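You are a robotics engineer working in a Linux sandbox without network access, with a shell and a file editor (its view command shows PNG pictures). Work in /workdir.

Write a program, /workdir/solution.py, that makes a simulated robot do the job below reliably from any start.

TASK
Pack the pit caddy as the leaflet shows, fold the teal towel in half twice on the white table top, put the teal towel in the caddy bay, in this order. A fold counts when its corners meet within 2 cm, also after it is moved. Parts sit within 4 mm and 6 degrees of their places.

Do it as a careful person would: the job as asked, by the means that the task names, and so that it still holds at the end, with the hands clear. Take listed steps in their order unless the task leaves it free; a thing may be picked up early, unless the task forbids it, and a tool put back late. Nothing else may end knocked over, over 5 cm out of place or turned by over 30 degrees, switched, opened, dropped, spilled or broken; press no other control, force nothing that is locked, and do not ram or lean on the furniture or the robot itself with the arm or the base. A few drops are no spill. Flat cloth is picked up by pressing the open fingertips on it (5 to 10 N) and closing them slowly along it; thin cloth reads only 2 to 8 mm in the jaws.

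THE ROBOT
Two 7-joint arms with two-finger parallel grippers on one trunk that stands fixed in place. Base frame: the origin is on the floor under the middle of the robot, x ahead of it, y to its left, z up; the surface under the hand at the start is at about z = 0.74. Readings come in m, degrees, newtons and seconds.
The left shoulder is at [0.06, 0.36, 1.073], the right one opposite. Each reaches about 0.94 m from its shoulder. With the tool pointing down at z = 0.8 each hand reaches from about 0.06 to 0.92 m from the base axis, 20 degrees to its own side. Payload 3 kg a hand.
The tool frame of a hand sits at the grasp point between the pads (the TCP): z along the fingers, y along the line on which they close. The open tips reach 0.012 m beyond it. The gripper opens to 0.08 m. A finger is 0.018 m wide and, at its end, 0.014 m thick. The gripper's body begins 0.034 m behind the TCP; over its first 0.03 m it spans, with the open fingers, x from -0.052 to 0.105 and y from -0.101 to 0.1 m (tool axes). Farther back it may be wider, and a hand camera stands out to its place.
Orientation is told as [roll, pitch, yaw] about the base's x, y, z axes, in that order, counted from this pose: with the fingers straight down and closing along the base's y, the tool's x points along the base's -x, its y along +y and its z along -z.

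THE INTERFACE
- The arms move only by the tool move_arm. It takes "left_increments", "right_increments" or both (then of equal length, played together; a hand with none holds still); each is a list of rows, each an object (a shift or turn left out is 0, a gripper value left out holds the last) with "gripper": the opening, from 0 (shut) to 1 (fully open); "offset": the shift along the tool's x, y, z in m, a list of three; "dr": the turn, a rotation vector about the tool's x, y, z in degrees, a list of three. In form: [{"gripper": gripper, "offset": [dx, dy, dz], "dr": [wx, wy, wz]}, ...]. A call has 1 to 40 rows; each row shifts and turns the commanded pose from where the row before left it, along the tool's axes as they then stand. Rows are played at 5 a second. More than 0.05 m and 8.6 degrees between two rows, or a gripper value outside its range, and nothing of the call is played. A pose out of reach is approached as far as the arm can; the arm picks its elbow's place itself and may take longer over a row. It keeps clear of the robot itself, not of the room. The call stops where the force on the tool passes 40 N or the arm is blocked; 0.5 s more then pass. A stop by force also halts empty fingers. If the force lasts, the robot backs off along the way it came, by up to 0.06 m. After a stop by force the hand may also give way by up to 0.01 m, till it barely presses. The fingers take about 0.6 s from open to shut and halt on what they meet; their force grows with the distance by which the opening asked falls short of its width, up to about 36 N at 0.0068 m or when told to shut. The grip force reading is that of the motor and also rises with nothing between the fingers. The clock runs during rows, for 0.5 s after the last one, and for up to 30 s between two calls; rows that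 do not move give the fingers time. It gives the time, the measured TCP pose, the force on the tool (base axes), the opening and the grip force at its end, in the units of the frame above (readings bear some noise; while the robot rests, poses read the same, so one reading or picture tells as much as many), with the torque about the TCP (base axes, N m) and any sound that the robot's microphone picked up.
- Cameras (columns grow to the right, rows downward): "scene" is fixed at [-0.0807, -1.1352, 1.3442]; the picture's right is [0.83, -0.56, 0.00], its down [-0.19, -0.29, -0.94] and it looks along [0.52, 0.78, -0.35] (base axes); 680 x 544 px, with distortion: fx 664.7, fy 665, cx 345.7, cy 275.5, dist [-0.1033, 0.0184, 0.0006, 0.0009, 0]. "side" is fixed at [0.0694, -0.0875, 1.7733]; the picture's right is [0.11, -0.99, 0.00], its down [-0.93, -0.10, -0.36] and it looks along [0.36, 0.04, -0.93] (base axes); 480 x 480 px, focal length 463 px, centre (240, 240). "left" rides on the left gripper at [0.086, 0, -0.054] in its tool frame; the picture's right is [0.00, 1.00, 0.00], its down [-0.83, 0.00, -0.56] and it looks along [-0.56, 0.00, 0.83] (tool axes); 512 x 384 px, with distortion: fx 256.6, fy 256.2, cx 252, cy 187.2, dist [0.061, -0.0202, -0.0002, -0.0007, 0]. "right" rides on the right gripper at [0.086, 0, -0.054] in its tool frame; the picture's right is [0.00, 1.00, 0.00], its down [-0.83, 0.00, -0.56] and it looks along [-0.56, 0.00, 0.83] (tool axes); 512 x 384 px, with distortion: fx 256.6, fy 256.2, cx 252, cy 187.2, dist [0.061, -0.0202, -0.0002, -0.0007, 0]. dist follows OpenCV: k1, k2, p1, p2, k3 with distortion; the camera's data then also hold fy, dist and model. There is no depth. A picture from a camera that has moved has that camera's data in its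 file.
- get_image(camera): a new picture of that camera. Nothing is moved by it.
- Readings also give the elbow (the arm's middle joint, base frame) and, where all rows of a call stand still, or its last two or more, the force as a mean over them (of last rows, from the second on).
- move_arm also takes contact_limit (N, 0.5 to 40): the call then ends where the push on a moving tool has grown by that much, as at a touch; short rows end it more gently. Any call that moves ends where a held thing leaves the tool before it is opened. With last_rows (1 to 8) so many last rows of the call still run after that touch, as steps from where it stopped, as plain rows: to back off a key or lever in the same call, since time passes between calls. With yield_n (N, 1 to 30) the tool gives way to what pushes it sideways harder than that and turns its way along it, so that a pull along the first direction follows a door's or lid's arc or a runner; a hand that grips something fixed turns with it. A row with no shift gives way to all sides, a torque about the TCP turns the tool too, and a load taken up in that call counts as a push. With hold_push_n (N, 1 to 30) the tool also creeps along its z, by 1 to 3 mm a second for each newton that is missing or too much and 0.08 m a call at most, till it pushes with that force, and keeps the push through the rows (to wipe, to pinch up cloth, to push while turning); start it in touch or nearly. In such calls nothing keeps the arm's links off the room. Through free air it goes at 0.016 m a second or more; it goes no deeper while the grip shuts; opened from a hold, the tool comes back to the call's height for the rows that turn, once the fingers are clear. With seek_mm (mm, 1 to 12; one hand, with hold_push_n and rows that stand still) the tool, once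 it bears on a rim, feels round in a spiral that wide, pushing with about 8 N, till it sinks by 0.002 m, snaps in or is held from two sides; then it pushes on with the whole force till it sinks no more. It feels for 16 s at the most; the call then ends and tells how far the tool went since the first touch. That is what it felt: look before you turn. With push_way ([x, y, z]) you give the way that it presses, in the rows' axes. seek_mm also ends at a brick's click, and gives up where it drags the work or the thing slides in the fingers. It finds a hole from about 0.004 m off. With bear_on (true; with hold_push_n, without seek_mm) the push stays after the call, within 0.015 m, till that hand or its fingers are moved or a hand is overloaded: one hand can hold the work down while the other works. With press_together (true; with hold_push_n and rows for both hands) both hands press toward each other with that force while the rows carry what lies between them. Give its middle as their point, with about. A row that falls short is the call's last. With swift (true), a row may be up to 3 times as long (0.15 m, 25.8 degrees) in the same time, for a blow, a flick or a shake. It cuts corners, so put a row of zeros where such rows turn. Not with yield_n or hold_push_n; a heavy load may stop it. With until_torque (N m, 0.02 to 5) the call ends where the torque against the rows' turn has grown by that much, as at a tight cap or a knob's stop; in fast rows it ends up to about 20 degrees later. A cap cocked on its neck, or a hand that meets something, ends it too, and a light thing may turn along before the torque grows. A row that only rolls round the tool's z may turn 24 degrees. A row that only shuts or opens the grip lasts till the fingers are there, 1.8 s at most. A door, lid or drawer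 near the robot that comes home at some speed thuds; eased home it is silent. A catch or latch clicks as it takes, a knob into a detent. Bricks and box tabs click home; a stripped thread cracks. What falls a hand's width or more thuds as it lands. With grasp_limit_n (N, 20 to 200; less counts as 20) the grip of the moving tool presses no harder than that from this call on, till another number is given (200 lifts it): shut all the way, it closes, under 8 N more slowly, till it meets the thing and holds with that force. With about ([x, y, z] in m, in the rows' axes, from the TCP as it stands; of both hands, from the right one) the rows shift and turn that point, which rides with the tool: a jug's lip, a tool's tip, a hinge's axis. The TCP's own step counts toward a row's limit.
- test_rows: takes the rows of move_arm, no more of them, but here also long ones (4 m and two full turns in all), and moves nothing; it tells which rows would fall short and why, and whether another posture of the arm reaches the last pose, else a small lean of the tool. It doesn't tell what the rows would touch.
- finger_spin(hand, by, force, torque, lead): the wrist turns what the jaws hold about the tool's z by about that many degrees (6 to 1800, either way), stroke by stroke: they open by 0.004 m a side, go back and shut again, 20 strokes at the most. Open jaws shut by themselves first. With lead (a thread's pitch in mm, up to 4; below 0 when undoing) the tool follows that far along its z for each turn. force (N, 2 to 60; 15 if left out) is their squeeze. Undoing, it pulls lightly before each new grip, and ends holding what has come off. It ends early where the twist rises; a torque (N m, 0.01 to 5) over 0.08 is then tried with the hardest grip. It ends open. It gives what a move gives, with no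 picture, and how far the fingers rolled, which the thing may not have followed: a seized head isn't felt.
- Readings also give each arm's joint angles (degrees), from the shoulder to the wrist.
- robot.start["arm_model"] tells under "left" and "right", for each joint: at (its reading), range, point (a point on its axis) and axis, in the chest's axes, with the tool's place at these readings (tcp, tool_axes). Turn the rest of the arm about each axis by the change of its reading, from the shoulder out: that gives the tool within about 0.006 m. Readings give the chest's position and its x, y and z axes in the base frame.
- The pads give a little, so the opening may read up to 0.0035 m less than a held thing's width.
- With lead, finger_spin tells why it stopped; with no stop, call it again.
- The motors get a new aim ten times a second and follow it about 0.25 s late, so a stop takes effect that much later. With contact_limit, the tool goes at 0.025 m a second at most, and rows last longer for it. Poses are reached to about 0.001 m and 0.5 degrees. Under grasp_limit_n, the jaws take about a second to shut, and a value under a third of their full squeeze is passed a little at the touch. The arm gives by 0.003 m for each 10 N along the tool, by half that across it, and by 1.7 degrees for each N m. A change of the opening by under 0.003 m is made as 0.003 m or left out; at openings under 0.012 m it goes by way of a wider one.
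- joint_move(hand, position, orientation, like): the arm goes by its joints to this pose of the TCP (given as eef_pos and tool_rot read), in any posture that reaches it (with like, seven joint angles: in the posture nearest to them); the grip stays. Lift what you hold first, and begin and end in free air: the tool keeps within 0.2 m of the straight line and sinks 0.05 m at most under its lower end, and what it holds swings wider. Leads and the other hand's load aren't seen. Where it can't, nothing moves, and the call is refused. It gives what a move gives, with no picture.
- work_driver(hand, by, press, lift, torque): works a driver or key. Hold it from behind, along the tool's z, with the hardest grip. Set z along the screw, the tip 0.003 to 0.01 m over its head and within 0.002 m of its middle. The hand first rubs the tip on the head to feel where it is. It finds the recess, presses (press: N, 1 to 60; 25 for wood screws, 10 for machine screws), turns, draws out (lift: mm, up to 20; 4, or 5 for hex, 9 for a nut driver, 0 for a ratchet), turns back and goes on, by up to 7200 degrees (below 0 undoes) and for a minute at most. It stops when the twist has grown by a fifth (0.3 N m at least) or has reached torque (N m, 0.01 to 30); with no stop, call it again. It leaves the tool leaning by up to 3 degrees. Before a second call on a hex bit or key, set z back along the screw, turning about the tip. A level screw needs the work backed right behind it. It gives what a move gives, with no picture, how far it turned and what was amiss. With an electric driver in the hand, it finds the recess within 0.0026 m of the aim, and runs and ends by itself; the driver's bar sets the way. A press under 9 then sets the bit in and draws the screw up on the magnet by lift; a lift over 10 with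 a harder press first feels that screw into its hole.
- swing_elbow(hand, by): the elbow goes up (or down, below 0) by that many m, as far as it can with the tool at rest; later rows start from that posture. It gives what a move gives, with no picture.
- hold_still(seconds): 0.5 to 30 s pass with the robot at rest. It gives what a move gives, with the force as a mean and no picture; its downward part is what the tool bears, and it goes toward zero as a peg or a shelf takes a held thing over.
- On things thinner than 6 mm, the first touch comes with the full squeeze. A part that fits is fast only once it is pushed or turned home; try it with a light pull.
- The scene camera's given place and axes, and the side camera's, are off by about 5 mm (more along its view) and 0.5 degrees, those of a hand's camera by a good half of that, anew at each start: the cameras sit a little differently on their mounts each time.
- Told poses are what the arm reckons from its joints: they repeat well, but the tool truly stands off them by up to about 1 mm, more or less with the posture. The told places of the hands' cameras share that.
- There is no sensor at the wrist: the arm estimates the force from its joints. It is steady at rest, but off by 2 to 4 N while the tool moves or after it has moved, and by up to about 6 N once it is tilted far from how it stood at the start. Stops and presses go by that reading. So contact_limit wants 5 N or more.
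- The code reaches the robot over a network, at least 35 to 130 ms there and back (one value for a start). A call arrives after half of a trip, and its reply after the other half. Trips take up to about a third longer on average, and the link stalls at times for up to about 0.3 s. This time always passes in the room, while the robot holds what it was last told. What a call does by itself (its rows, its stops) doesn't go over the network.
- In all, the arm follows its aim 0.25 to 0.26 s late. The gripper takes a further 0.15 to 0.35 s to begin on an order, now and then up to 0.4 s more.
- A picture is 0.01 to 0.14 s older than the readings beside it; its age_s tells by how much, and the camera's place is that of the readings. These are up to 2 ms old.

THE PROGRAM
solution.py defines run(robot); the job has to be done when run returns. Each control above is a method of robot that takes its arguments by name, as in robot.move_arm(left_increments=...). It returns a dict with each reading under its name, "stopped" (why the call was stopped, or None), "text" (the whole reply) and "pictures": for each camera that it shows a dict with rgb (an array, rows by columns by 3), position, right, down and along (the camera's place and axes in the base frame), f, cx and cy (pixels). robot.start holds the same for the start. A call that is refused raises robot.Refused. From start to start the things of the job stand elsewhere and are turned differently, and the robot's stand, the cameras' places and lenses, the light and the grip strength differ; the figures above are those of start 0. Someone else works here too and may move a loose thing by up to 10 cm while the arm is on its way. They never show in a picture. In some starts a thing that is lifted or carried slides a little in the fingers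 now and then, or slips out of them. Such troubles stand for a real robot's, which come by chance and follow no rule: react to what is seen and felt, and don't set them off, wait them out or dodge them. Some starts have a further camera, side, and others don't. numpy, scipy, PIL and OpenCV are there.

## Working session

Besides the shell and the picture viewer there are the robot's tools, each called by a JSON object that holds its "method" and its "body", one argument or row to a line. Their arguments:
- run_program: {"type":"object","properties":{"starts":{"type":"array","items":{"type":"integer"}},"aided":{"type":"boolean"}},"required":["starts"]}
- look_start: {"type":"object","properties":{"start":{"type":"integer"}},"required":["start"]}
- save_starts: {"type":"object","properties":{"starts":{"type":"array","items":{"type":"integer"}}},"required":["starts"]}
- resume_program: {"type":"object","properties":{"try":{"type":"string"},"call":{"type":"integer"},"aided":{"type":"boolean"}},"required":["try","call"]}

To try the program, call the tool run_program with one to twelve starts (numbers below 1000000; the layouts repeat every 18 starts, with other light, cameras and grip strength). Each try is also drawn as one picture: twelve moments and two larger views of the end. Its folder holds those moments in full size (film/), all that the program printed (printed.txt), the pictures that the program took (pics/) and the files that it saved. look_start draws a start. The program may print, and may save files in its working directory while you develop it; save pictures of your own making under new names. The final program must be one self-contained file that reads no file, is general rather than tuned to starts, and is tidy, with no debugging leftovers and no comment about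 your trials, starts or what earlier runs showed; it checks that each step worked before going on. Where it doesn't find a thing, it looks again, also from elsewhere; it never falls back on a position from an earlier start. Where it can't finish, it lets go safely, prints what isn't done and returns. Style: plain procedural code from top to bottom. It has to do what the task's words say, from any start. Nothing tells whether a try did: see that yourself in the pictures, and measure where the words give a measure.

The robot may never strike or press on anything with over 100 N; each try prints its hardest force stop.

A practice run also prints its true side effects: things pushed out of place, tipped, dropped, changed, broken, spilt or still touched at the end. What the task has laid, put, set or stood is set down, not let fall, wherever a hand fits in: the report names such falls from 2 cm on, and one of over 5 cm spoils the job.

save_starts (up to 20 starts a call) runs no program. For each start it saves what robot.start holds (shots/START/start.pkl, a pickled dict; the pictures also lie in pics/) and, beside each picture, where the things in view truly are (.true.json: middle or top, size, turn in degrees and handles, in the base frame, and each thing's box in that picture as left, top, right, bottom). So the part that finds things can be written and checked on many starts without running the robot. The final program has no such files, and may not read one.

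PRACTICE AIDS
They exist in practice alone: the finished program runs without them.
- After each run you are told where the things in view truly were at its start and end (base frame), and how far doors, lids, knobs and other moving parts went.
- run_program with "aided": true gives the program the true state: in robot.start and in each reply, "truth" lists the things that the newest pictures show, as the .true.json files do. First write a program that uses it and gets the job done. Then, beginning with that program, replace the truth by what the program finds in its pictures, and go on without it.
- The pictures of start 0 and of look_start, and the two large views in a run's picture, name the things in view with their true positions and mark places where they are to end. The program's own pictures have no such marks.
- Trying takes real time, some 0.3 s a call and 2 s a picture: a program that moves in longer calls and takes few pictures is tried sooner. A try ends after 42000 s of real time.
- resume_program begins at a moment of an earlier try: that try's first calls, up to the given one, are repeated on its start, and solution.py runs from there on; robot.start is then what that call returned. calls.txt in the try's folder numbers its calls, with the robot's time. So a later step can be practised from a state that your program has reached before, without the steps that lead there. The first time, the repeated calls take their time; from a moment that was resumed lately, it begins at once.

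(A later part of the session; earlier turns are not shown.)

```bash
cd /workdir && wc -l src/*.py && cat src/a_base.py src/b_cam.py src/c_move.py
```

```text
   78 src/a_base.py
  201 src/b_cam.py
  171 src/c_move.py
  100 src/d_world.py
  274 src/e_find.py
  109 src/f_survey.py
  340 src/g_pack.py
  133 src/h_towel_see.py
   11 src/y_run.py
 1417 total
"""Pack the pit caddy, fold the teal towel twice and lay it in the caddy's bay.

Lengths are in metres and angles in degrees, in the robot's base frame. A pose is
[x, y, z, roll, pitch, yaw]. Heights of things are counted from the table top.
"""
from collections import Counter

import cv2
import numpy as np
from scipy import ndimage
from scipy.spatial import cKDTree
from scipy.spatial.transform import Rotation

HANDS = ("left", "right")
UP = np.array([0.0, 0.0, 1.0])
TOOL_DOWN = np.diag([-1.0, 1.0, -1.0])

state = {}


class Unfinished(Exception):
    """Tells which step of the job could not be done."""


# ---------------------------------------------------------------- geometry

def unit(v):
    v = np.asarray(v, float)
    return v / np.maximum(np.linalg.norm(v, axis=-1, keepdims=True), 1e-9)


def wrap(angle, period=360.0):
    return (angle + period / 2) % period - period / 2


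def heading(v):
    v = np.asarray(v, float)
    return np.degrees(np.arctan2(v[..., 1], v[..., 0]))


def direction(angle):
    return np.stack([np.cos(np.radians(angle)), np.sin(np.radians(angle))], -1)


def length(v):
    return np.linalg.norm(v, axis=-1)


def dot(a, b):
    return np.sum(a * b, axis=-1)


def turn(yaw, pitch=0.0, roll=0.0):
    return Rotation.from_euler("xyz", [roll, pitch, yaw], degrees=True).as_matrix()


def tool_axes(pose):
    angles = np.asarray(pose, float)[..., 3:]
    turns = Rotation.from_euler("xyz", angles.reshape(-1, 3), degrees=True).as_matrix()
    return turns.reshape(angles.shape[:-1] + (3, 3)) @ TOOL_DOWN


def pose_from(position, axes):
    return np.r_[position, Rotation.from_matrix(axes @ TOOL_DOWN).as_euler("xyz", degrees=True)]


def segment(a, b, count):
    return np.linspace(np.asarray(a, float), np.asarray(b, float), count)


def arc(radius, height, first=0.0, last=360.0, count=40):
    angles = np.radians(np.linspace(first, last, count, endpoint=last - first < 360))
    return np.c_[radius * np.cos(angles), radius * np.sin(angles), np.full(count, height)]


def lattice(*ranges):
    """All combinations of the given values, one to a row."""
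    return np.stack(np.meshgrid(*ranges, indexing="ij"), -1).reshape(-1, len(ranges))


# ---------------------------------------------------------------- cameras

def make_view(picture, mount=None):
    """A picture with its camera; mount corrects the told place of a hand's camera."""
    axes = unit([picture["right"], picture["down"], picture["along"]])
    view = {"at": np.array(picture["position"], float), "axes": axes, "raw": picture["rgb"],
            "focal": np.array([picture["f"], picture.get("fy", picture["f"])], float),
            "centre": np.array([picture["cx"], picture["cy"]], float),
            "dist": np.array(picture.get("dist", np.zeros(5)), float), "maps": {}}
    if mount is not None:
        view.update(remounted(view, mount))
    rgb = picture["rgb"].astype(np.float32)
    some = rgb[::4, ::4].reshape(-1, 3)
    pale = some[np.ptp(some, axis=1) < 0.36 * some.max(axis=1)]
    pale = pale[pale.sum(axis=1) >= np.percentile(pale.sum(axis=1), 50)]
    view["rgb"] = rgb / np.maximum(np.median(pale, axis=0), 1.0)
    return view


def remounted(view, mount):
    """The camera shifted and turned along its own axes."""
    twist = Rotation.from_rotvec(mount[3:], degrees=True).as_matrix()
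    return {**view, "at": view["at"] + mount[:3] @ view["axes"], "axes": twist.T @ view["axes"]}


def project(view, points):
    local = (np.asarray(points, float) - view["at"]) @ view["axes"].T
    flat = local[..., :2] / np.maximum(local[..., 2:], 1e-3)
    flat = np.clip(flat, -1.5, 1.5)
    x, y = flat[..., 0], flat[..., 1]
    k1, k2, p1, p2, k3 = view["dist"]
    r2 = x * x + y * y
    gain = 1 + r2 * (k1 + r2 * (k2 + r2 * k3))
    bent = np.stack([x * gain + 2 * p1 * x * y + p2 * (r2 + 2 * x * x),
                     y * gain + 2 * p2 * x * y + p1 * (r2 + 2 * y * y)], -1)
    return bent * view["focal"] + view["centre"]


def sight_lines(view, pixels):
    pixels = np.asarray(pixels, float)
    flat = ((pixels - view["centre"]) / view["focal"]).reshape(-1, 1, 2)
    flat = cv2.undistortPoints(flat, np.eye(3), view["dist"]).reshape(-1, 2)
    return unit(np.c_[flat, np.ones(len(flat))] @ view["axes"]).reshape(pixels.shape[:-1] + (3,))


def on_level(view, pixels, z):
    lines = sight_lines(view, pixels)
    return view["at"] + lines * (z - view["at"][2]) / np.minimum(lines[..., 2:], -0.05)


def sample(image, pixels):
    """Picture values between pixels; NaN outside the picture."""
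    return ndimage.map_coordinates(image, [pixels[..., 1], pixels[..., 0]], order=1, cval=np.nan)


def ramp(value, low, high):
    return np.clip((value - low) / (high - low), 0.0, 1.0)


HUES = {"red": (0, 20), "yellow": (45, 17), "green": (130, 27), "teal": (176, 23),
        "blue": (220, 20), "purple": (272, 28)}


def layer(view, name):
    """How much each pixel looks like a colour, 'dark' or 'pale'; NaN where the fingers are."""
    maps, rgb = view["maps"], view["rgb"]
    if name in maps:
        return maps[name]
    if "hsv" not in maps:
        maps["hsv"] = cv2.cvtColor(cv2.GaussianBlur(rgb, (0, 0), 0.7), cv2.COLOR_RGB2HSV)
    hue, saturation, value = np.moveaxis(maps["hsv"], -1, 0)
    if name == "bright":
        result = rgb.mean(axis=2)
    elif name == "pale":
        result = rgb.min(axis=2)
    elif name == "strong":
        result = rgb.max(axis=2)
    elif name == "ruddy":
        result = rgb[..., 0] - rgb[..., 1]
    elif name == "white":
        result = ramp(value, 0.3, 0.45) * ramp(saturation, 0.38, 0.24)
    elif name == "dark":
        result = ramp(value, 0.42, 0.25) * ramp(saturation * value, 0.14, 0.08)
    else:
        middle, spread = HUES[name]
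        result = (ramp(np.abs(wrap(hue - middle)), spread * 1.3, spread * 0.8)
                  * ramp(saturation, 0.15, 0.28) * ramp(saturation * value, 0.03, 0.07))
    if "hidden" in view:
        result = np.where(view["hidden"], np.nan, result)
    maps[name] = result.astype(np.float32)
    return maps[name]


def fit_outline(views, outline, guess, leeway, reaches=(6, 4, 3, 2, 2)):
    """Fits a shape's parameters to the edges in the pictures.

    outline(parameters, view) lists the shape's edges as (pixels, a pixel on the side where
    the layer is higher, layer name, least step). Leeway is how far each parameter is expected
    to be off. Returns the parameters and the share of the visible outline that was met.
    """
    guess, leeway = np.array(guess, float), np.array(leeway, float)
    free = np.flatnonzero(leeway > 0)
    values, share = guess.copy(), 0.0

    def traced(parameters):
        return np.vstack([edge[0] for view in views for edge in outline(parameters, view)])

    for reach in reaches:
        steps = np.arange(-reach - 1, reach + 1.01, 0.25)
        normals, offsets, strengths = [], [], []
        for view in views:
            for pixels, high_side, name, least in outline(values, view):
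                normal = unit(np.gradient(pixels, axis=0))[:, ::-1] * [1, -1]
                normal *= np.sign(np.sum((high_side - pixels) * normal, axis=1, keepdims=True))
                profile = sample(layer(view, name), pixels[:, None] + steps[:, None] * normal[:, None])
                rise = profile[:, 8:] - profile[:, :-8]
                seen = np.isfinite(rise).all(axis=1)
                rise = np.nan_to_num(rise)
                peak = rise.max(axis=1, keepdims=True)
                near = np.abs(steps[4:-4] - steps[4:-4][rise.argmax(axis=1)][:, None]) <= 1.5
                weight = np.maximum(rise - 0.6 * peak, 0) * near + 1e-9
                normals.append(normal)
                offsets.append(weight @ steps[4:-4] / weight.sum(axis=1))
                strengths.append(np.where(seen & np.isfinite(least), peak[:, 0] / least, np.nan))
        normals, offsets, strengths = map(np.concatenate, (normals, offsets, strengths))
        found = np.nan_to_num(strengths) >= 1
        if found.sum() < 8:
            return values, 0.0
        here = traced(values)
        slopes = np.stack([np.sum((traced(values + 0.01 * leeway * (np.arange(len(guess)) == k))
                                   - here) * normals, axis=1) / 0.01 for k in free], axis=1)
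        drift = (values - guess)[free] / leeway[free]
        change = np.zeros(len(free))
        for tolerance in np.geomspace(reach, 0.6, 6):
            weight = found / (1 + ((offsets - slopes @ change) / tolerance) ** 2) ** 2
            change = np.linalg.solve(slopes.T * weight @ slopes + np.eye(len(free)),
                                     slopes.T * weight @ offsets - drift)
        values[free] += change * leeway[free]
        met = found & (np.abs(offsets - slopes @ change) < 1.2)
        share = met.sum() / max(np.isfinite(strengths).sum(), min(0.25 * len(met), 24))
    return values, share


# Edges of a finger's dark pad with the gripper open: from, to, and the way to the lighter side.
PAD_EDGES = (([0.0087, 0.043, 0.00926], [0.0087, 0.048, 0.00926], [0, 0, 1]),
             ([-0.00795, 0.043, -0.0062], [-0.00795, 0.047, -0.0062], [-1, 0, 0]),
             ([0.0087, 0.0493, 0.008], [0.0087, 0.0493, -0.0045], [0, 1, 0]),
             ([0.005, 0.0479, -0.0062], [-0.007, 0.0479, -0.0062], [0, 1, 0]),
             ([-0.0077, 0.0395, -0.0045], [-0.0077, 0.0395, -0.001], [0, -1, 0]))


def find_mount(view, pose):
    """Where a hand's camera really sits, from where it sees the open fingers' pads."""
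    axes = tool_axes(pose)
    edges = [(pose[:3] + segment(a, b, 10) * [1, side, 1] @ axes.T, axes @ np.multiply(way, [1, side, 1]) / 1000)
             for side in (-1, 1) for a, b, way in PAD_EDGES]
    points = np.vstack([line for line, _ in edges])
    ways = np.vstack([np.tile(way, (10, 1)) for _, way in edges])
    across = np.arange(-0.008, 0.0081, 0.001)
    shifts = lattice(across, across, np.arange(-0.012, 0.0121, 0.0015))
    moved = points - (shifts @ view["axes"])[:, None]
    level = np.log(layer(view, "bright") + 0.05)
    steps = sample(level, project(view, moved + ways)) - sample(level, project(view, moved - ways))
    best = shifts[np.nanmean(np.clip(steps, -0.7, 0.7), axis=1).argmax()]

    def outline(mount, _):
        camera = remounted(view, mount)
        return [(project(camera, line), project(camera, line + way), "bright", 0.08) for line, way in edges]

    return fit_outline([view], outline, np.r_[best, 0, 0, 0], [0.003, 0.003, 0.004, 0, 0, 0.4])


def finger_mask(view, pose, width):
    """The pixels that a hand's own fingers cover."""
    mask = np.zeros(view["raw"].shape[:2], np.uint8)
    for side in (-1, 1):
        for block in (lattice([-0.01, 0.01], [-0.001, 0.016], [-0.008, 0.012]),
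                      np.vstack([lattice([-0.011, 0.011], [0.005, 0.018], [-0.006]),
                                 lattice([-0.012, 0.012], [0.0, 0.028], [-0.03])]),
                      lattice([-0.012, 0.012], [-0.001, 0.028], [-0.05, -0.026])):
            corners = pose[:3] + (block + [0, width / 2, 0]) * [1, side, 1] @ tool_axes(pose).T
            cv2.fillConvexPoly(mask, cv2.convexHull(np.int32(project(view, corners))), 1)
    return mask > 0


def covered(view, clouds):
    """The view with the things that these clouds outline blanked out."""
    mask = np.uint8(view["hidden"])
    for cloud in clouds:
        cv2.fillConvexPoly(mask, cv2.convexHull(np.int32(project(view, cloud))), 1)
    return {**view, "hidden": mask > 0, "maps": {}}


def look(robot, hand):
    """A new view from a hand's camera."""
    view = make_view(robot.get_image(camera=hand)["pictures"][hand], state["mount"].get(hand))
    view["pose"] = state["pose"][hand].copy()
    view["hidden"] = finger_mask(view, view["pose"], state["width"][hand])
    return view


# ---------------------------------------------------------------- moving

def note(reply, exact=()):
    """Keeps the readings, and from them the estimate of each hand's commanded pose."""
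    state["reply"] = reply
    for hand in HANDS:
        pose = np.array(list(reply[hand + "_eef_pos"]) + list(reply[hand + "_tool_rot"]), float)
        aim = state["aim"].get(hand, pose)
        pose[3:] = aim[3:] + wrap(pose[3:] - aim[3:])
        error = pose - aim
        near = np.linalg.norm(error[:3]) < 0.002 and np.abs(error[3:]).max() < 0.8
        state["aim"][hand] = aim + error * (0.25 if near and hand not in exact else 1.0)
        state["pose"][hand] = pose
        state["width"][hand] = reply[hand + "_gripper_width"]


def rows_through(poses):
    """The rows that lead from the first pose through the others."""
    rows = []
    for a, b in zip(poses, poses[1:]):
        axes = tool_axes(a)
        twist = Rotation.from_matrix(axes.T @ tool_axes(b)).as_rotvec(degrees=True)
        rows.append({"offset": (axes.T @ (b[:3] - a[:3])).tolist(), "dr": twist.tolist()})
    return rows


def fine_paths(ways, step, swing):
    """Each hand's waypoints cut into equally many steps, from its commanded pose on."""
    paths = {hand: [state["aim"][hand]] for hand in ways}
    for goals in zip(*ways.values()):
        gaps = [np.asarray(goal, float) - paths[hand][-1] for hand, goal in zip(ways, goals)]
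        count = max(max(np.linalg.norm(gap[:3]) / step, np.hypot(abs(gap[3]) + abs(gap[5]), gap[4]) / swing)
                    for gap in gaps)
        for hand, goal in zip(ways, goals):
            paths[hand] += list(segment(paths[hand][-1], goal, max(int(np.ceil(count)), 1) + 1)[1:])
    return paths


def move(robot, ways, step=0.04, opening=None, **options):
    """Moves hands through their waypoints together; returns why it stopped, or None."""
    paths = fine_paths(ways, step, 7.5)
    for first in range(0, len(next(iter(paths.values()))) - 1, 40):
        rows = {}
        for hand, path in paths.items():
            rows[hand + "_increments"] = rows_through(path[first:first + 41])
            if opening is not None:
                rows[hand + "_increments"][0]["gripper"] = float(np.clip(opening / 0.08, 0, 1))
            state["aim"][hand] = path[first:first + 41][-1]
        reply = robot.move_arm(**rows, **options)
        note(reply, exact=ways if reply["stopped"] or "hold_push_n" in options else ())
        for hand in ways:
            if SIDE[hand] * reply[hand + "_elbow"][1] > 0.46 and reply[hand + "_elbow"][2] < 1.33:
                note(robot.swing_elbow(hand=hand, by=0.1))
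        if reply["stopped"] or "out of reach" in reply["text"]:
            return reply["stopped"] or "out of reach"
    return None


def go(robot, hand, *poses, **options):
    return move(robot, {hand: poses}, **options)


def trust_readings(hand):
    """Counts the next move from the measured pose, which takes out the arm's steady error."""
    state["aim"][hand] = state["pose"][hand].copy()


def set_jaws(robot, hand, opening, **options):
    note(robot.move_arm(**{hand + "_increments": [{"gripper": float(np.clip(opening / 0.08, 0, 1))}]}, **options))
    return state["width"][hand]


def in_reach(robot, ways):
    """Whether the arms can follow these waypoints from where they are."""
    paths = fine_paths(ways, 1.0, 45.0)
    try:
        reply = robot.test_rows(**{hand + "_increments": rows_through(path) for hand, path in paths.items()})
    except robot.Refused:
        return False
    return "fall short" not in reply["text"]


def at_height(pose, height):
    return np.r_[pose[:2], state["table"] + height, pose[3:]]


def raised(pose, by):
    return np.asarray(pose, float) + [0, 0, by, 0, 0, 0]


SHOULDERS = {"left": np.array([0.06, 0.36, 1.073]), "right": np.array([0.06, -0.36, 1.073])}
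SIDE = {"left": 1.0, "right": -1.0}


def wrist_yaw(hand, place, yaw):
    """The yaw as the wrist can reach it at this place, and how many degrees it has to spare."""
    middle = heading(np.asarray(place)[..., :2] - SHOULDERS[hand][:2]) - 45.0 * SIDE[hand]
    off = wrap(yaw - middle)
    return middle + off, 164.0 - np.abs(off)


def strain(hand, poses):
    """How awkward poses are for the arm, from 0 (easy) to 1 and more (not to be used)."""
    fingers = tool_axes(poses)[..., 2]
    wrist = poses[..., :3] - 0.207 * fingers - SHOULDERS[hand]
    stretch = length(wrist)
    bend = 10 + 100 * stretch - np.degrees(np.arcsin(dot(fingers[..., :2], unit(wrist[..., :2]))))
    return np.max([0 * stretch, (stretch - 0.68) / 0.11, (0.42 - stretch) / 0.12, (40 - bend) / 20,
                   (60 - wrist_yaw(hand, poses, poses[..., 5])[1]) / 45], axis=0)


ARM_RADII = np.array([0.08, 0.08, 0.08, 0.08, 0.075, 0.06, 0.05, 0.035, 0.035, 0.025])


def arm_points(hand, poses):
    """Points along an arm whose elbow is up, from the elbow to the hand's camera."""
    across, along, fingers = np.moveaxis(tool_axes(poses), -1, 0)
    flange = poses[..., :3] - 0.207 * fingers - SHOULDERS[hand]
    wrist = flange - 0.088 * unit(flange - dot(flange, fingers)[..., None] * fingers)
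    reach, line = length(wrist)[..., None], unit(wrist)
    out = (0.327 ** 2 - 0.393 ** 2 + reach ** 2) / (2 * reach)
    elbow = out * line + np.sqrt(np.maximum(0.327 ** 2 - out ** 2, 0)) * unit(UP - line[..., 2:] * line)
    palm = flange + 0.13 * fingers
    points = [*np.linspace(elbow, wrist, 5), flange, flange + 0.07 * fingers,
              palm + 0.07 * along, palm - 0.07 * along, palm + 0.09 * across]
    return np.stack(points, -2) + SHOULDERS[hand]


def effort(ways):
    """The worst strain along the hands' ways, to which the arms' nearness to each other counts."""
    worst = [strain(hand, poses) for hand, poses in ways.items()]
    if len(ways) == 2:
        left, right = (arm_points(hand, ways[hand]) for hand in HANDS)
        gaps = length(left[..., None, :] - right[..., None, :, :]) - ARM_RADII - ARM_RADII[:, None]
        worst.append((0.09 - gaps.min(axis=(-2, -1))) / 0.08)
    return np.max(worst, axis=(0, -1))


def hand_blocks(opening):
    """The hand as boxes in its tool frame: low corners and high corners."""
    half = opening / 2
    blocks = [([-0.020, -0.102, -0.055], [0.020, 0.102, -0.034]),
              ([-0.030, -0.103, -0.125], [0.030, 0.103, -0.055]),
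              ([-0.052, -0.030, -0.090], [-0.030, 0.030, -0.050]),
              ([0.072, -0.016, -0.082], [0.108, 0.016, -0.043]),
              ([0.030, -0.007, -0.105], [0.060, 0.007, -0.079]),
              ([0.060, -0.007, -0.090], [0.080, 0.007, -0.069]),
              ([-0.060, -0.090, -0.170], [0.060, 0.090, -0.125]),
              ([-0.075, -0.075, -0.290], [0.075, 0.075, -0.170])]
    for thick, top, bottom in ((0.015, -0.008, 0.012), (0.019, -0.014, -0.008), (0.023, -0.02, -0.014),
                               (0.027, -0.034, -0.02)):
        blocks.append(([-0.010, half, top], [0.010, half + thick, bottom]))
        blocks.append(([-0.010, -half - thick, top], [0.010, -half, bottom]))
    return np.array(blocks, np.float32).transpose(1, 0, 2)


def clearance(pose, opening, cloud):
    """The least distance from the hand at this pose to the cloud's points; 0 at the table or a wall."""
    axes = tool_axes(pose)
    low, high = hand_blocks(opening)
    middles, sizes = pose[:3] + (low + high) / 2 @ axes.T, (high - low) / 2 @ np.abs(axes.T)
    if (middles - sizes)[:, 2].min() < state["table"] + 0.001 or ((middles + sizes)[:, :2] > state["walls"]).any():
        return 0.0
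    local = ((cloud - pose[:3]) @ axes).astype(np.float32)
    local = local[(np.abs(local[:, :2]).max(axis=1) < 0.14) & (local[:, 2] < 0.045)]
    if not len(local):
        return 0.03
    outside = np.maximum(np.maximum(low - local[:, None], local[:, None] - high), 0)
    return min(0.03, float(np.sqrt((outside ** 2).sum(axis=2).min())))
```

```bash
cd /workdir && cat src/d_world.py src/e_find.py src/f_survey.py
```

```text
# ---------------------------------------------------------------- the things and their shapes

BOTTLE_COLOURS = ("purple", "green", "yellow", "red")
CADDY_HALF = np.array([0.1478, 0.1277])
CADDY_CORNER, RIM_HEIGHT, FOOT_HEIGHT, FOOT_INSET = 0.012, 0.0355, 0.0015, 0.002
CADDY_WALL, CADDY_FLOOR, CADDY_DIVIDER = 0.037, 0.004, 0.042
POST, POST_TOP = np.array([0.094, 0.088]), 0.118
SOCKETS, SOCKET_TOP = (np.array([0.094, -0.016]), np.array([0.094, -0.058])), 0.036
RINGS = {"yellow": np.array([0.120, 0.028]), "red": np.array([0.068, 0.028]),
         "purple": np.array([0.120, -0.102]), "green": np.array([0.068, -0.102])}
RING_TOP, RING_RADII = 0.028, (0.0144, 0.0180)
BAY, BAY_HALF = np.array([-0.052, 0.0]), np.array([0.092, 0.124])
WHEEL_RADIUS, WHEEL_HEIGHT = 0.029, 0.025
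DISH_RADIUS = 0.022
PACK_SIZE, PACK_ROUNDING = np.array([0.025, 0.047, 0.096]), 0.0004
LABEL = np.array([[-0.0202, 0.036], [0.0202, 0.036], [0.0202, 0.0865], [-0.0202, 0.0865]])
BAND, CAP = (0.030, 0.050), (0.058, 0.074)
HEIGHTS = {"wheel": WHEEL_HEIGHT, "pack": 0.096, "bottle": 0.088}
LEAFLET_HALF, LEAFLET_SLOPE = 0.21, np.array([0.150, 0.263])


def placed(frame, points):
    """Points of a thing that stands on the table at frame (x, y, yaw), in the base frame."""
    return np.asarray(points, float) @ turn(frame[2]).T + [frame[0], frame[1], state["table"]]


def in_caddy(spot, height=0.0):
    return placed(state["caddy"], [spot[0], spot[1], height])


def caddy_spots(points):
    """Where these points lie over the caddy's floor."""
    return (np.asarray(points)[..., :2] - state["caddy"][:2]) @ turn(state["caddy"][2])[:2, :2]


def span(low, high, gap):
    return np.linspace(low, high, int(np.ceil((high - low) / gap)) + 1)


def drum(radius, bottom, top):
    return np.vstack([arc(radius, z, count=max(4, int(radius / 0.0009))) for z in span(bottom, top, 0.007)])


def block(low, high, gap=0.007):
    return lattice(*[span(a, b, gap) for a, b in zip(low, high)])


def part_cloud(part):
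    if part["kind"] == "wheel":
        points = np.vstack([drum(WHEEL_RADIUS, 0, WHEEL_HEIGHT), arc(0.015, WHEEL_HEIGHT, count=10)])
    elif part["kind"] == "pack":
        points = block(PACK_SIZE * [-0.5, -0.5, 0], PACK_SIZE * [0.5, 0.5, 1], 0.0085)
    else:
        points = np.vstack([drum(0.014, 0, 0.054), drum(0.009, 0.058, 0.074), drum(0.003, 0.081, 0.088)])
    return part["foot"] + points @ part["axes"].T


def caddy_cloud():
    u, v = CADDY_HALF
    pieces = [block([x - 0.002, -v, 0.016], [x + 0.002, v, CADDY_WALL]) for x in (0.002 - u, CADDY_DIVIDER, u - 0.002)]
    pieces += [block([-u, y - 0.002, 0.016], [u, y + 0.002, CADDY_WALL]) for y in (0.002 - v, v - 0.002)]
    pieces += [drum(0.018, 0.02, RING_TOP) + np.r_[spot, 0] for spot in RINGS.values()]
    pieces += [block([-0.027, -0.016, SOCKET_TOP], [0.027, 0.016, SOCKET_TOP]) + np.r_[spot, 0] for spot in SOCKETS]
    pieces.append(drum(0.002, 0.01, POST_TOP) + np.r_[POST, 0])
    return placed(state["caddy"], np.vstack(pieces))


def leaflet_cloud():
    sheet = lattice(span(0, 1, 0.03), span(-LEAFLET_HALF, LEAFLET_HALF, 0.012))
    face = np.c_[sheet[:, 0] * LEAFLET_SLOPE[0], sheet[:, 1], sheet[:, 0] * LEAFLET_SLOPE[1]]
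    stand = block([0.02, -LEAFLET_HALF, 0], [0.19, LEAFLET_HALF, 0.26], 0.02)
    stand = stand[stand[:, 2] * LEAFLET_SLOPE[0] < stand[:, 0] * LEAFLET_SLOPE[1]]
    return placed(state["leaflet"], np.vstack([face, stand]))


def make_seats():
    """The places in the caddy, in the leaflet's order."""
    seats = [("wheel", "dark", POST, CADDY_FLOOR + level * WHEEL_HEIGHT, POST_TOP) for level in range(4)]
    seats += [("pack", "blue", spot, CADDY_FLOOR, SOCKET_TOP) for spot in SOCKETS]
    seats += [("bottle", colour, RINGS[colour], CADDY_FLOOR, RING_TOP) for colour in BOTTLE_COLOURS]
    return [dict(zip(("kind", "colour", "spot", "rest", "rim"), seat), filled=False) for seat in seats]


def seated(seat, frame=None):
    """The part as it sits in this seat, with the caddy at frame or where it was last seen."""
    frame = state["caddy"] if frame is None else frame
    return {"kind": seat["kind"], "colour": seat["colour"], "foot": placed(frame, [*seat["spot"], seat["rest"]]),
            "axes": turn(frame[2] + 90)}


def packed_clouds(frame=None):
    return [part_cloud(seated(seat, frame)) for seat in state["seats"] if seat["filled"]]


def obstacles(without=()):
    """Points on everything that stands on the table, except the given parts."""
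    loose = [part_cloud(part) for part in state["parts"] if not any(part is other for other in without)]
    return np.vstack([caddy_cloud(), leaflet_cloud(), *state["heaps"].values(), *packed_clouds(), *loose])


# ---------------------------------------------------------------- finding the rigid things

def likeness(views, groups, feet, axes, in_view=0.03, unseen=0.0):
    """How well each pose (feet, axes) of a thing agrees with the views, from 0 to 1.

    A group is (points, their normals, layer name, whether that layer should be high).
    Where less than the share in_view of a group shows, the rest counts as unseen.
    """
    product = np.ones(len(feet))
    for points, normals, name, wanted in groups:
        total, weight = np.zeros(len(feet)), np.zeros(len(feet))
        where = feet[:, None] + points @ axes.transpose(0, 2, 1)
        facing = normals @ axes.transpose(0, 2, 1)
        for view in views:
            value = sample(layer(view, name), project(view, where))
            share = np.maximum(np.sum(facing * unit(view["at"] - where), axis=-1) - 0.15, 0) * np.isfinite(value)
            total += np.sum(share * np.nan_to_num(value if wanted else 1 - value), axis=1)
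            weight += share.sum(axis=1)
        missing = np.maximum(in_view * len(points) - weight, 0)
        product *= (total + unseen * missing) / (weight + missing)
    return product


def flat(points):
    return np.asarray(points, float), np.tile(UP, (len(points), 1))


def round_side(radius, heights, count=12):
    points = np.vstack([arc(radius, z, count=count) for z in heights])
    return points, unit(points * [1, 1, 0])


def joined(*patches):
    return np.vstack([patch[0] for patch in patches]), np.vstack([patch[1] for patch in patches])


def box_face(axis, sign, points):
    points = np.insert(np.asarray(points, float), axis, sign * PACK_SIZE[axis] / 2, axis=1)
    return points + UP * PACK_SIZE[2] / 2, np.tile(sign * np.eye(3)[axis], (len(points), 1))


def part_looks(kind, colour):
    """Patches on a part's surface and what they look like."""
    if kind == "wheel":
        tyre, dish = arc(0.0255, WHEEL_HEIGHT, count=16), arc(0.016, WHEEL_HEIGHT - 0.002, count=12)
        under = [(points * [1, 1, -1] + UP * WHEEL_HEIGHT, -flat(points)[1]) for points in (tyre, dish)]
        return [(*joined(flat(tyre), under[0], round_side(WHEEL_RADIUS, [0.007, 0.018])), "dark", True),
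                (*joined(flat(dish), under[1]), "white", True)]
    if kind == "pack":
        faces = [box_face(1, sign, lattice([-0.009, 0.009], [-0.043, -0.02, 0.02, 0.043])) for sign in (-1, 1)]
        faces += [box_face(2, sign, lattice([-0.009, 0.009], [-0.02, -0.007, 0.007, 0.02])) for sign in (-1, 1)]
        faces += [box_face(0, sign, lattice([-0.02, 0.0, 0.02], [-0.043, -0.02, 0.043])) for sign in (-1, 1)]
        labels = [box_face(0, sign, lattice([-0.015, 0.0, 0.015], [-0.007, 0.019, 0.035])) for sign in (-1, 1)]
        corners = lattice([-0.021, 0.021], [-0.032, 0.032], [0.096])
        return [(*joined(*faces), colour, True), (*joined(*labels, flat(corners)), colour, False)]
    cap = joined(round_side(0.008, [0.063, 0.071], 8), flat(arc(0.005, 0.074, count=8)))
    shoulder = arc(0.0125, 0.0545, count=12)
    plain = joined(round_side(0.014, [0.008, 0.022]), (shoulder, unit(shoulder * [1, 1, 0] + 0.015 * UP)))
    return [(*joined(cap, round_side(0.0135, [0.035, 0.045])), colour, True), (*cap, colour, True),
            (*plain, "white", True)]


def part_edges(kind, colour, foot, axes, view):
    """The edges by which a part is fitted in a view."""
    eye = (view["at"] - foot) @ axes
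    toward = heading(eye)
    edges = []

    def add(points, shift, name="pale", least=0.12):
        edges.append((project(view, foot + points @ axes.T), project(view, foot + (points + shift) @ axes.T),
                      name, least))

    def outward(points):
        return unit(points * [1, 1, 0]) * 0.001

    if kind == "wheel":
        face = WHEEL_HEIGHT if eye[2] > WHEEL_HEIGHT / 2 else 0.0
        dish = arc(DISH_RADIUS, face, count=72)
        add(dish, -outward(dish), least=0.25)
    elif kind == "pack":
        sign = np.sign(eye[0])
        label = np.c_[np.full(4, sign * PACK_SIZE[0] / 2), LABEL]
        for a, b in zip(label, np.roll(label, 1, axis=0)):
            add(segment(a, b, 12)[1:-1], (label.mean(axis=0) - (a + b) / 2) * 0.05, least=0.2)
        shows = np.sign(eye - UP * PACK_SIZE[2] / 2) * (np.abs(eye - UP * PACK_SIZE[2] / 2) > PACK_SIZE / 2)
        for along in range(3):
            i, j = (along + 1) % 3, (along + 2) % 3
            for a, b in lattice([-1, 1], [-1, 1]):
                corner = a * np.eye(3)[i] + b * np.eye(3)[j]
                line = (corner * (PACK_SIZE / 2 - PACK_ROUNDING) + UP * PACK_SIZE[2] / 2
                        + segment(-0.4, 0.4, 10)[:, None] * PACK_SIZE[along] * np.eye(3)[along])
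                add(line, -corner * 0.001, colour, 0.35 if (shows[i] == a) != (shows[j] == b) else np.inf)
    else:
        wide = np.degrees(np.arccos(min(0.014 / np.hypot(*eye[:2]), 0.9))) * 0.8
        add(arc(0.014, BAND[1], toward - wide, toward + wide, 14), UP * 0.001)
        add(arc(0.014, BAND[0], toward - wide, toward + wide, 14), -UP * 0.001)
        add(arc(0.0086, CAP[0], toward - 65, toward + 65, 10), -UP * 0.001)
        for sign in (-1, 1):
            side = np.r_[direction(toward + sign * wide / 0.8), 0]
            add(segment(BAND[0] + 0.002, BAND[1] - 0.002, 8)[:, None] * UP + 0.014 * side, -0.001 * side, colour, 0.3)
            add(segment(CAP[0] + 0.003, CAP[1] - 0.002, 6)[:, None] * UP + 0.0086 * side, -0.001 * side, colour, 0.3)
    return edges


def refit(views, part, leeway=(0.004, 0.004, 0, 0, 0, 5), frame=np.eye(3), reaches=(6, 4, 3, 2)):
    """The part fitted to the views' edges, and the share of them that it meets.

    Leeway is given as three shifts along and three turns about the axes of the frame.
    """
    pivot = part["foot"] + part["axes"] @ UP * HEIGHTS[part["kind"]] * 0.7

    def posed(change):
        twist = Rotation.from_rotvec(frame @ change[3:], degrees=True).as_matrix()
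        return pivot + frame @ change[:3] + twist @ (part["foot"] - pivot), twist @ part["axes"]

    def outline(change, view):
        return part_edges(part["kind"], part["colour"], *posed(change), view)

    change, share = fit_outline(views, outline, np.zeros(6), leeway, reaches)
    foot, axes = posed(change)
    return {**part, "foot": foot, "axes": axes}, share


def part_likeness(views, part, above=-1.0, **options):
    """The likeness of a part at its pose, going by what lies more than above over its foot."""
    looks = [(points[points[:, 2] > above], normals[points[:, 2] > above], name, wanted)
             for points, normals, name, wanted in part_looks(part["kind"], part["colour"])]
    return float(likeness(views, looks, part["foot"][None], part["axes"][None], **options)[0])


def middle_of(part):
    return part["foot"] + part["axes"] @ UP * HEIGHTS[part["kind"]] / 2


def stands(part):
    return part["axes"][2, 2] > 0.7


def resting_poses(kind, upright):
    """The ways in which a part can rest on a level: its axes and the height of its middle."""
    if upright:
        ways = [(np.eye(3), HEIGHTS[kind] / 2, 180 if kind == "pack" else 1)]
    elif kind == "pack":
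        ways = [(turn(0, 90), PACK_SIZE[0] / 2, 360), (turn(0, 0, 90), PACK_SIZE[1] / 2, 360)]
    else:
        ways = [(turn(0, 90), WHEEL_RADIUS if kind == "wheel" else 0.014, 180 if kind == "wheel" else 360)]
    return [(turn(yaw) @ axes, height) for axes, height, turns in ways for yaw in range(0, turns, 12)]


def resting_at(part, cell, axes, height):
    """The part with these axes and its middle at that height over the cell."""
    return {**part, "foot": cell + UP * height - axes @ UP * HEIGHTS[part["kind"]] / 2, "axes": axes}


def search_parts(views, kind, colour, count, cells, upright):
    """The likeliest poses of a kind of part on these cells, each with a score."""
    near = np.zeros(len(cells), bool)
    for view in views:
        gap = cv2.distanceTransform(np.uint8(~(layer(view, colour) > 0.6)), cv2.DIST_L2, 3)
        where = cells + UP * (HEIGHTS[kind] * 0.8 if upright else 0.02)
        slack = 0.026 if kind == "wheel" else 0.003 if upright else 0.015
        near |= sample(gap, project(view, where)) < slack * view["focal"][0] / np.linalg.norm(where - view["at"], axis=1)
    cells = cells[near]
    if not len(cells):
        return []
    blank, looks, ways = {"kind": kind, "colour": colour}, part_looks(kind, colour), resting_poses(kind, upright)
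    scores = np.array([likeness(views, looks, resting_at(blank, cells, *way)["foot"], way[0][None]) for way in ways])
    found = []
    for _ in range(count + 2):
        way, cell = np.unravel_index(scores.argmax(), scores.shape)
        if scores[way, cell] < 0.15:
            break
        part, share = refit(views, resting_at(blank, cells[cell], *ways[way]))
        found.append({**part, "score": part_likeness(views, part) * (0.3 + 0.7 * share)})
        scores[:, np.linalg.norm(cells - cells[cell], axis=1) < (0.045 if kind == "wheel" else 0.026)] = 0
    return found


def find_parts(views, kind, colour, count, cells):
    """Up to count parts of a kind, standing or fallen over on these cells (points on a level), best first."""
    found = []
    for upright in (True, False):
        candidates, found = found + search_parts(views, kind, colour, count, cells, upright), []
        for part in sorted(candidates, key=lambda part: -part["score"]):
            apart = 0.026 if all(map(stands, found + [part])) else 0.045
            if part["score"] > 0.3 and all(np.linalg.norm(middle_of(part) - middle_of(other)) > apart for other in found):
                found.append(part)
        if sum(part["score"] > 0.65 for part in found) >= count:
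            break
    return found[:count]


def caddy_edges(frame, view):
    edges = []

    def add(points, shift, name, least):
        edges.append((project(view, placed(frame, points)), project(view, placed(frame, points + shift)), name, least))

    for spot in RINGS.values():
        for radius, way in ((RING_RADII[1], -1), (RING_RADII[0], 1)):
            circle = arc(radius, RING_TOP, count=24)
            add(circle + np.r_[spot, 0], way * unit(circle * [1, 1, 0]) / 1000, "strong", 0.035)
    eye = (view["at"] - placed(frame, np.zeros(3))) @ turn(frame[2])
    corners = [arc(1.0, 0, first, first + 90, 6) for first in range(0, 360, 90)]
    middles = [np.r_[np.sign(corner[2, :2]) * (CADDY_HALF - CADDY_CORNER), 0] for corner in corners]
    line = np.vstack([np.vstack([segment(middles[k - 1], middles[k], 30)[1:-1], np.tile(middles[k], (6, 1))])
                      for k in range(4)])
    out = np.vstack([np.vstack([np.tile(corner[0], (28, 1)), corner]) for corner in corners])
    rim, foot = line + out * CADDY_CORNER + UP * RIM_HEIGHT, line + out * (CADDY_CORNER - FOOT_INSET) + UP * FOOT_HEIGHT
    outside = np.sum((eye - rim) * out, axis=1) / eye[2]
    add(rim, -out / 1000, "ruddy", np.where(outside < 0.06, 0.06, np.inf))
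    add(foot, -out / 1000, "ruddy", np.where(outside < 0.06, np.inf, 0.04))
    return edges


def refit_caddy(views, frame, reaches=(6, 4, 3, 2)):
    views = [covered(view, packed_clouds(frame)) for view in views]
    return fit_outline(views, caddy_edges, frame, [0.004, 0.004, 2.0], reaches)


def find_caddy(views):
    """The caddy's place and yaw, or None."""
    cells = block([0.1, -0.9, state["table"] + 0.02], [1.0, 0.9, state["table"] + 0.02], 0.005)
    rows = len(np.unique(cells[:, 0]))
    red = np.nan_to_num(np.array([sample(layer(view, "red"), project(view, cells)) for view in views])).max(axis=0)
    mass = ndimage.uniform_filter(red.reshape(rows, -1), 50).ravel()
    middle = cells[mass.argmax()]
    inner = lattice(span(-0.138, 0.138, 0.046), span(-0.118, 0.118, 0.04), [0.03])
    inner = inner[(np.abs(inner[:, :2]) > CADDY_HALF - 0.02).any(axis=1)]
    looks = [(*flat(inner), "white", False), (*flat(inner * [1.17, 1.2, 1]), "red", False)]
    frames = lattice(span(-0.06, 0.06, 0.006), span(-0.06, 0.06, 0.006), np.arange(-90, 90, 3.0))
    frames[:, :2] += middle[:2]
    feet = np.c_[frames[:, :2], np.full(len(frames), state["table"])]
    scores = likeness(views, looks, feet, Rotation.from_euler("z", frames[:, 2:], degrees=True).as_matrix())
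    alike = np.abs(frames[:, 2] - frames[scores.argmax(), 2]) < 20
    best = np.median(frames[alike & (scores >= 0.97 * scores.max())], axis=0)
    fits = [refit_caddy(views, best + [0, 0, flip], (8, 6, 4, 3, 2)) for flip in (0, 180)]
    frame, share = max(fits, key=lambda fit: fit[1])
    return np.r_[frame[:2], wrap(frame[2])] if share > 0.5 else None


def find_leaflet(views):
    """The middle of the leaflet's foot and its yaw, from its six red pictures; or None."""
    def on_sheet(spots):
        spots = np.array(spots, float)
        return (np.c_[0.5 * spots[:, 1], spots[:, 0], 0.866 * spots[:, 1]], np.tile([-0.866, 0, 0.5], (len(spots), 1)))

    pictures = [lattice([left - wide, left, left + wide], [up - 0.01, up + 0.01]) for left, up, wide in
                ((0.145, 0.043, 0.022), (0.008, 0.05, 0.035), (-0.135, 0.035, 0.036), (-0.135, 0.07, 0.036),
                 (0.145, 0.178, 0.03), (0.0, 0.17, 0.016), (-0.13, 0.173, 0.026))]
    blank = np.vstack([lattice([0.195, 0.08, -0.075, -0.193], [0.03, 0.06, 0.165]),
                       lattice([0.145, 0.0, -0.135], [0.004, 0.139])])
    looks = [(*on_sheet(np.vstack(pictures)), "red", True), (*on_sheet(blank), "red", False)]
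    frames = lattice(span(0.1, 0.55, 0.012), span(-0.45, 0.45, 0.015), [-24, -12, 0, 12, 24]) + state["caddy"] * [1, 1, 0]
    for reach in ((0.015, 0.02, 10), (0.005, 0.005, 2), None):
        feet = np.c_[frames[:, :2], np.full(len(frames), state["table"])]
        scores = likeness(views, looks, feet, Rotation.from_euler("z", frames[:, 2:], degrees=True).as_matrix(), 0.4)
        frame = frames[scores.argmax()]
        if reach:
            frames = frame + lattice(*[np.linspace(-r, r, 9) for r in reach])
    return frame if scores.max() > 0.4 else None


def heap_cloud(views, colour, cells, tallest):
    """Points in a heap of cloth: above the cells, wherever all views show its colour."""
    def shown(points):
        seen = np.array([sample(layer(view, colour), project(view, points)) for view in views])
        return np.isfinite(seen).any(axis=0) & ~(seen < 0.4).any(axis=0)

    cells = cells[shown(cells)]
    points = np.vstack([cells + UP * height for height in span(0.005, tallest, 0.012)])
    return points[shown(points)]


# ---------------------------------------------------------------- looking round

OTHER = {"left": "right", "right": "left"}
SAFE_HEIGHT = 0.30
ROOM = np.array([0.46, 0.30])  # The hands stay this near to the caddy ahead and to the left, where walls stand.


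def rest_pose(hand):
    """Where a hand waits, out of the other one's way."""
    y = max(0.42, state["caddy"][1] + 0.05) if hand == "left" else -0.52
    return np.array([0.44, y, state["table"] + 0.34, 0, 20, 0])


def hop(robot, goals, **options):
    """Moves hands to their poses, straight up first where they are low."""
    ways = {}
    for hand, goal in goals.items():
        here = state["aim"][hand]
        ways[hand] = [np.r_[here[:2], max(here[2], min(goal[2], state["table"] + SAFE_HEIGHT)), here[3:]], goal]
    return move(robot, ways, **options)


def first_looks(robot):
    """Calibrates the hands' cameras and finds the caddy and the leaflet."""
    views = []
    for left_y, right_y in ((0.33, -0.20), (0.55, -0.05), (0.10, -0.45)):
        hop(robot, {hand: [0.52, y, state["table"] + 0.38, 0, 25, 0] for hand, y in zip(HANDS, (left_y, right_y))},
            opening=0.08)
        for hand in HANDS:
            if hand not in state["mount"]:
                view = make_view(robot.get_image(camera=hand)["pictures"][hand])
                mount, share = find_mount(view, state["pose"][hand])
                if share > 0.6:
                    state["mount"][hand] = mount
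            views.append(look(robot, hand))
        state["caddy"] = find_caddy(views[-2:])
        if state["caddy"] is not None and len(state["mount"]) == 2:
            break
    if state["caddy"] is None:
        raise Unfinished("the caddy was not found")
    x, y = state["caddy"][:2]
    state["walls"] = np.array([x, y]) + ROOM
    views = []
    for aside in (-0.05, 0.08, -0.2):
        hop(robot, {"left": [x + 0.08, y + aside, state["table"] + 0.33, 0, -25, 0], "right": rest_pose("right")})
        views.append(look(robot, "left"))
        state["leaflet"] = find_leaflet(views)
        if state["leaflet"] is not None:
            return
    raise Unfinished("the leaflet was not found")


def follow_caddy(view, search=True):
    """Measures the caddy anew in this view; False if it can't be made out."""
    frame, share = refit_caddy([view], state["caddy"])
    if share < 0.55:
        frame = find_caddy([view]) if search else None
    if frame is not None:
        state["caddy"] = frame
    return frame is not None


def viewpoints():
    """Hands and poses from which to look over the table, the most telling first."""
    x, y = state["caddy"][:2]
    spots = [("left", 0.09, -0.22, 0, 30, 0), ("right", 0.06, -0.56, 15, 20, 0), ("left", 0.19, -0.12, 0, 22, 0),
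             ("left", 0.10, -0.34, 0, 22, -25), ("left", 0.10, 0.08, 0, 25, 0), ("right", 0.16, -0.42, 0, 20, 25)]
    return [(hand, np.array([x + ahead, y + aside, state["table"] + 0.33, *angles]))
            for hand, ahead, aside, *angles in spots]


def look_from(robot, hand, pose):
    hop(robot, {hand: pose, OTHER[hand]: rest_pose(OTHER[hand])}, opening=0.08)
    return look(robot, hand)


def table_cells(gap):
    """Points on the table round the caddy and on the floor of its bay."""
    x, y = state["caddy"][:2]
    cells = block([x - 0.24, y - 0.64, state["table"]], [x + 0.48, y + 0.34, state["table"]], gap)
    spots = caddy_spots(cells)
    in_bay = (np.abs(spots - BAY) < BAY_HALF - 0.01).all(axis=1)
    cells[in_bay, 2] += CADDY_FLOOR
    ahead, aside = ((cells[:, :2] - state["leaflet"][:2]) @ turn(state["leaflet"][2])[:2, :2]).T
    on_leaflet = (ahead > -0.005) & (np.abs(aside) < LEAFLET_HALF)
    return cells[(in_bay | (np.abs(spots) > CADDY_HALF + 0.01).any(axis=1)) & ~on_leaflet]


def survey(robot):
    """Finds the caddy, the parts that are still loose and the heaps of cloth."""
    wanted = Counter((seat["kind"], seat["colour"]) for seat in state["seats"] if not seat["filled"])
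    views, found = [], {}
    for hand, pose in viewpoints():
        view = look_from(robot, hand, pose)
        if not views:
            follow_caddy(view)
        views.append(covered(view, packed_clouds()))
        cells = table_cells(0.004)
        for key, count in wanted.items():
            for some in (views, views[-1:]):
                if len(found.get(key, ())) < count:
                    found[key] = max(found.get(key, []), find_parts(some, *key, count, cells), key=len)
        if all(len(found[key]) == count for key, count in wanted.items()):
            break
    state["parts"] = [part for parts in found.values() for part in parts]
    state["heaps"]["towel"] = heap_cloud(views, "teal", table_cells(0.012), 0.075)
    state["views"] = views
```

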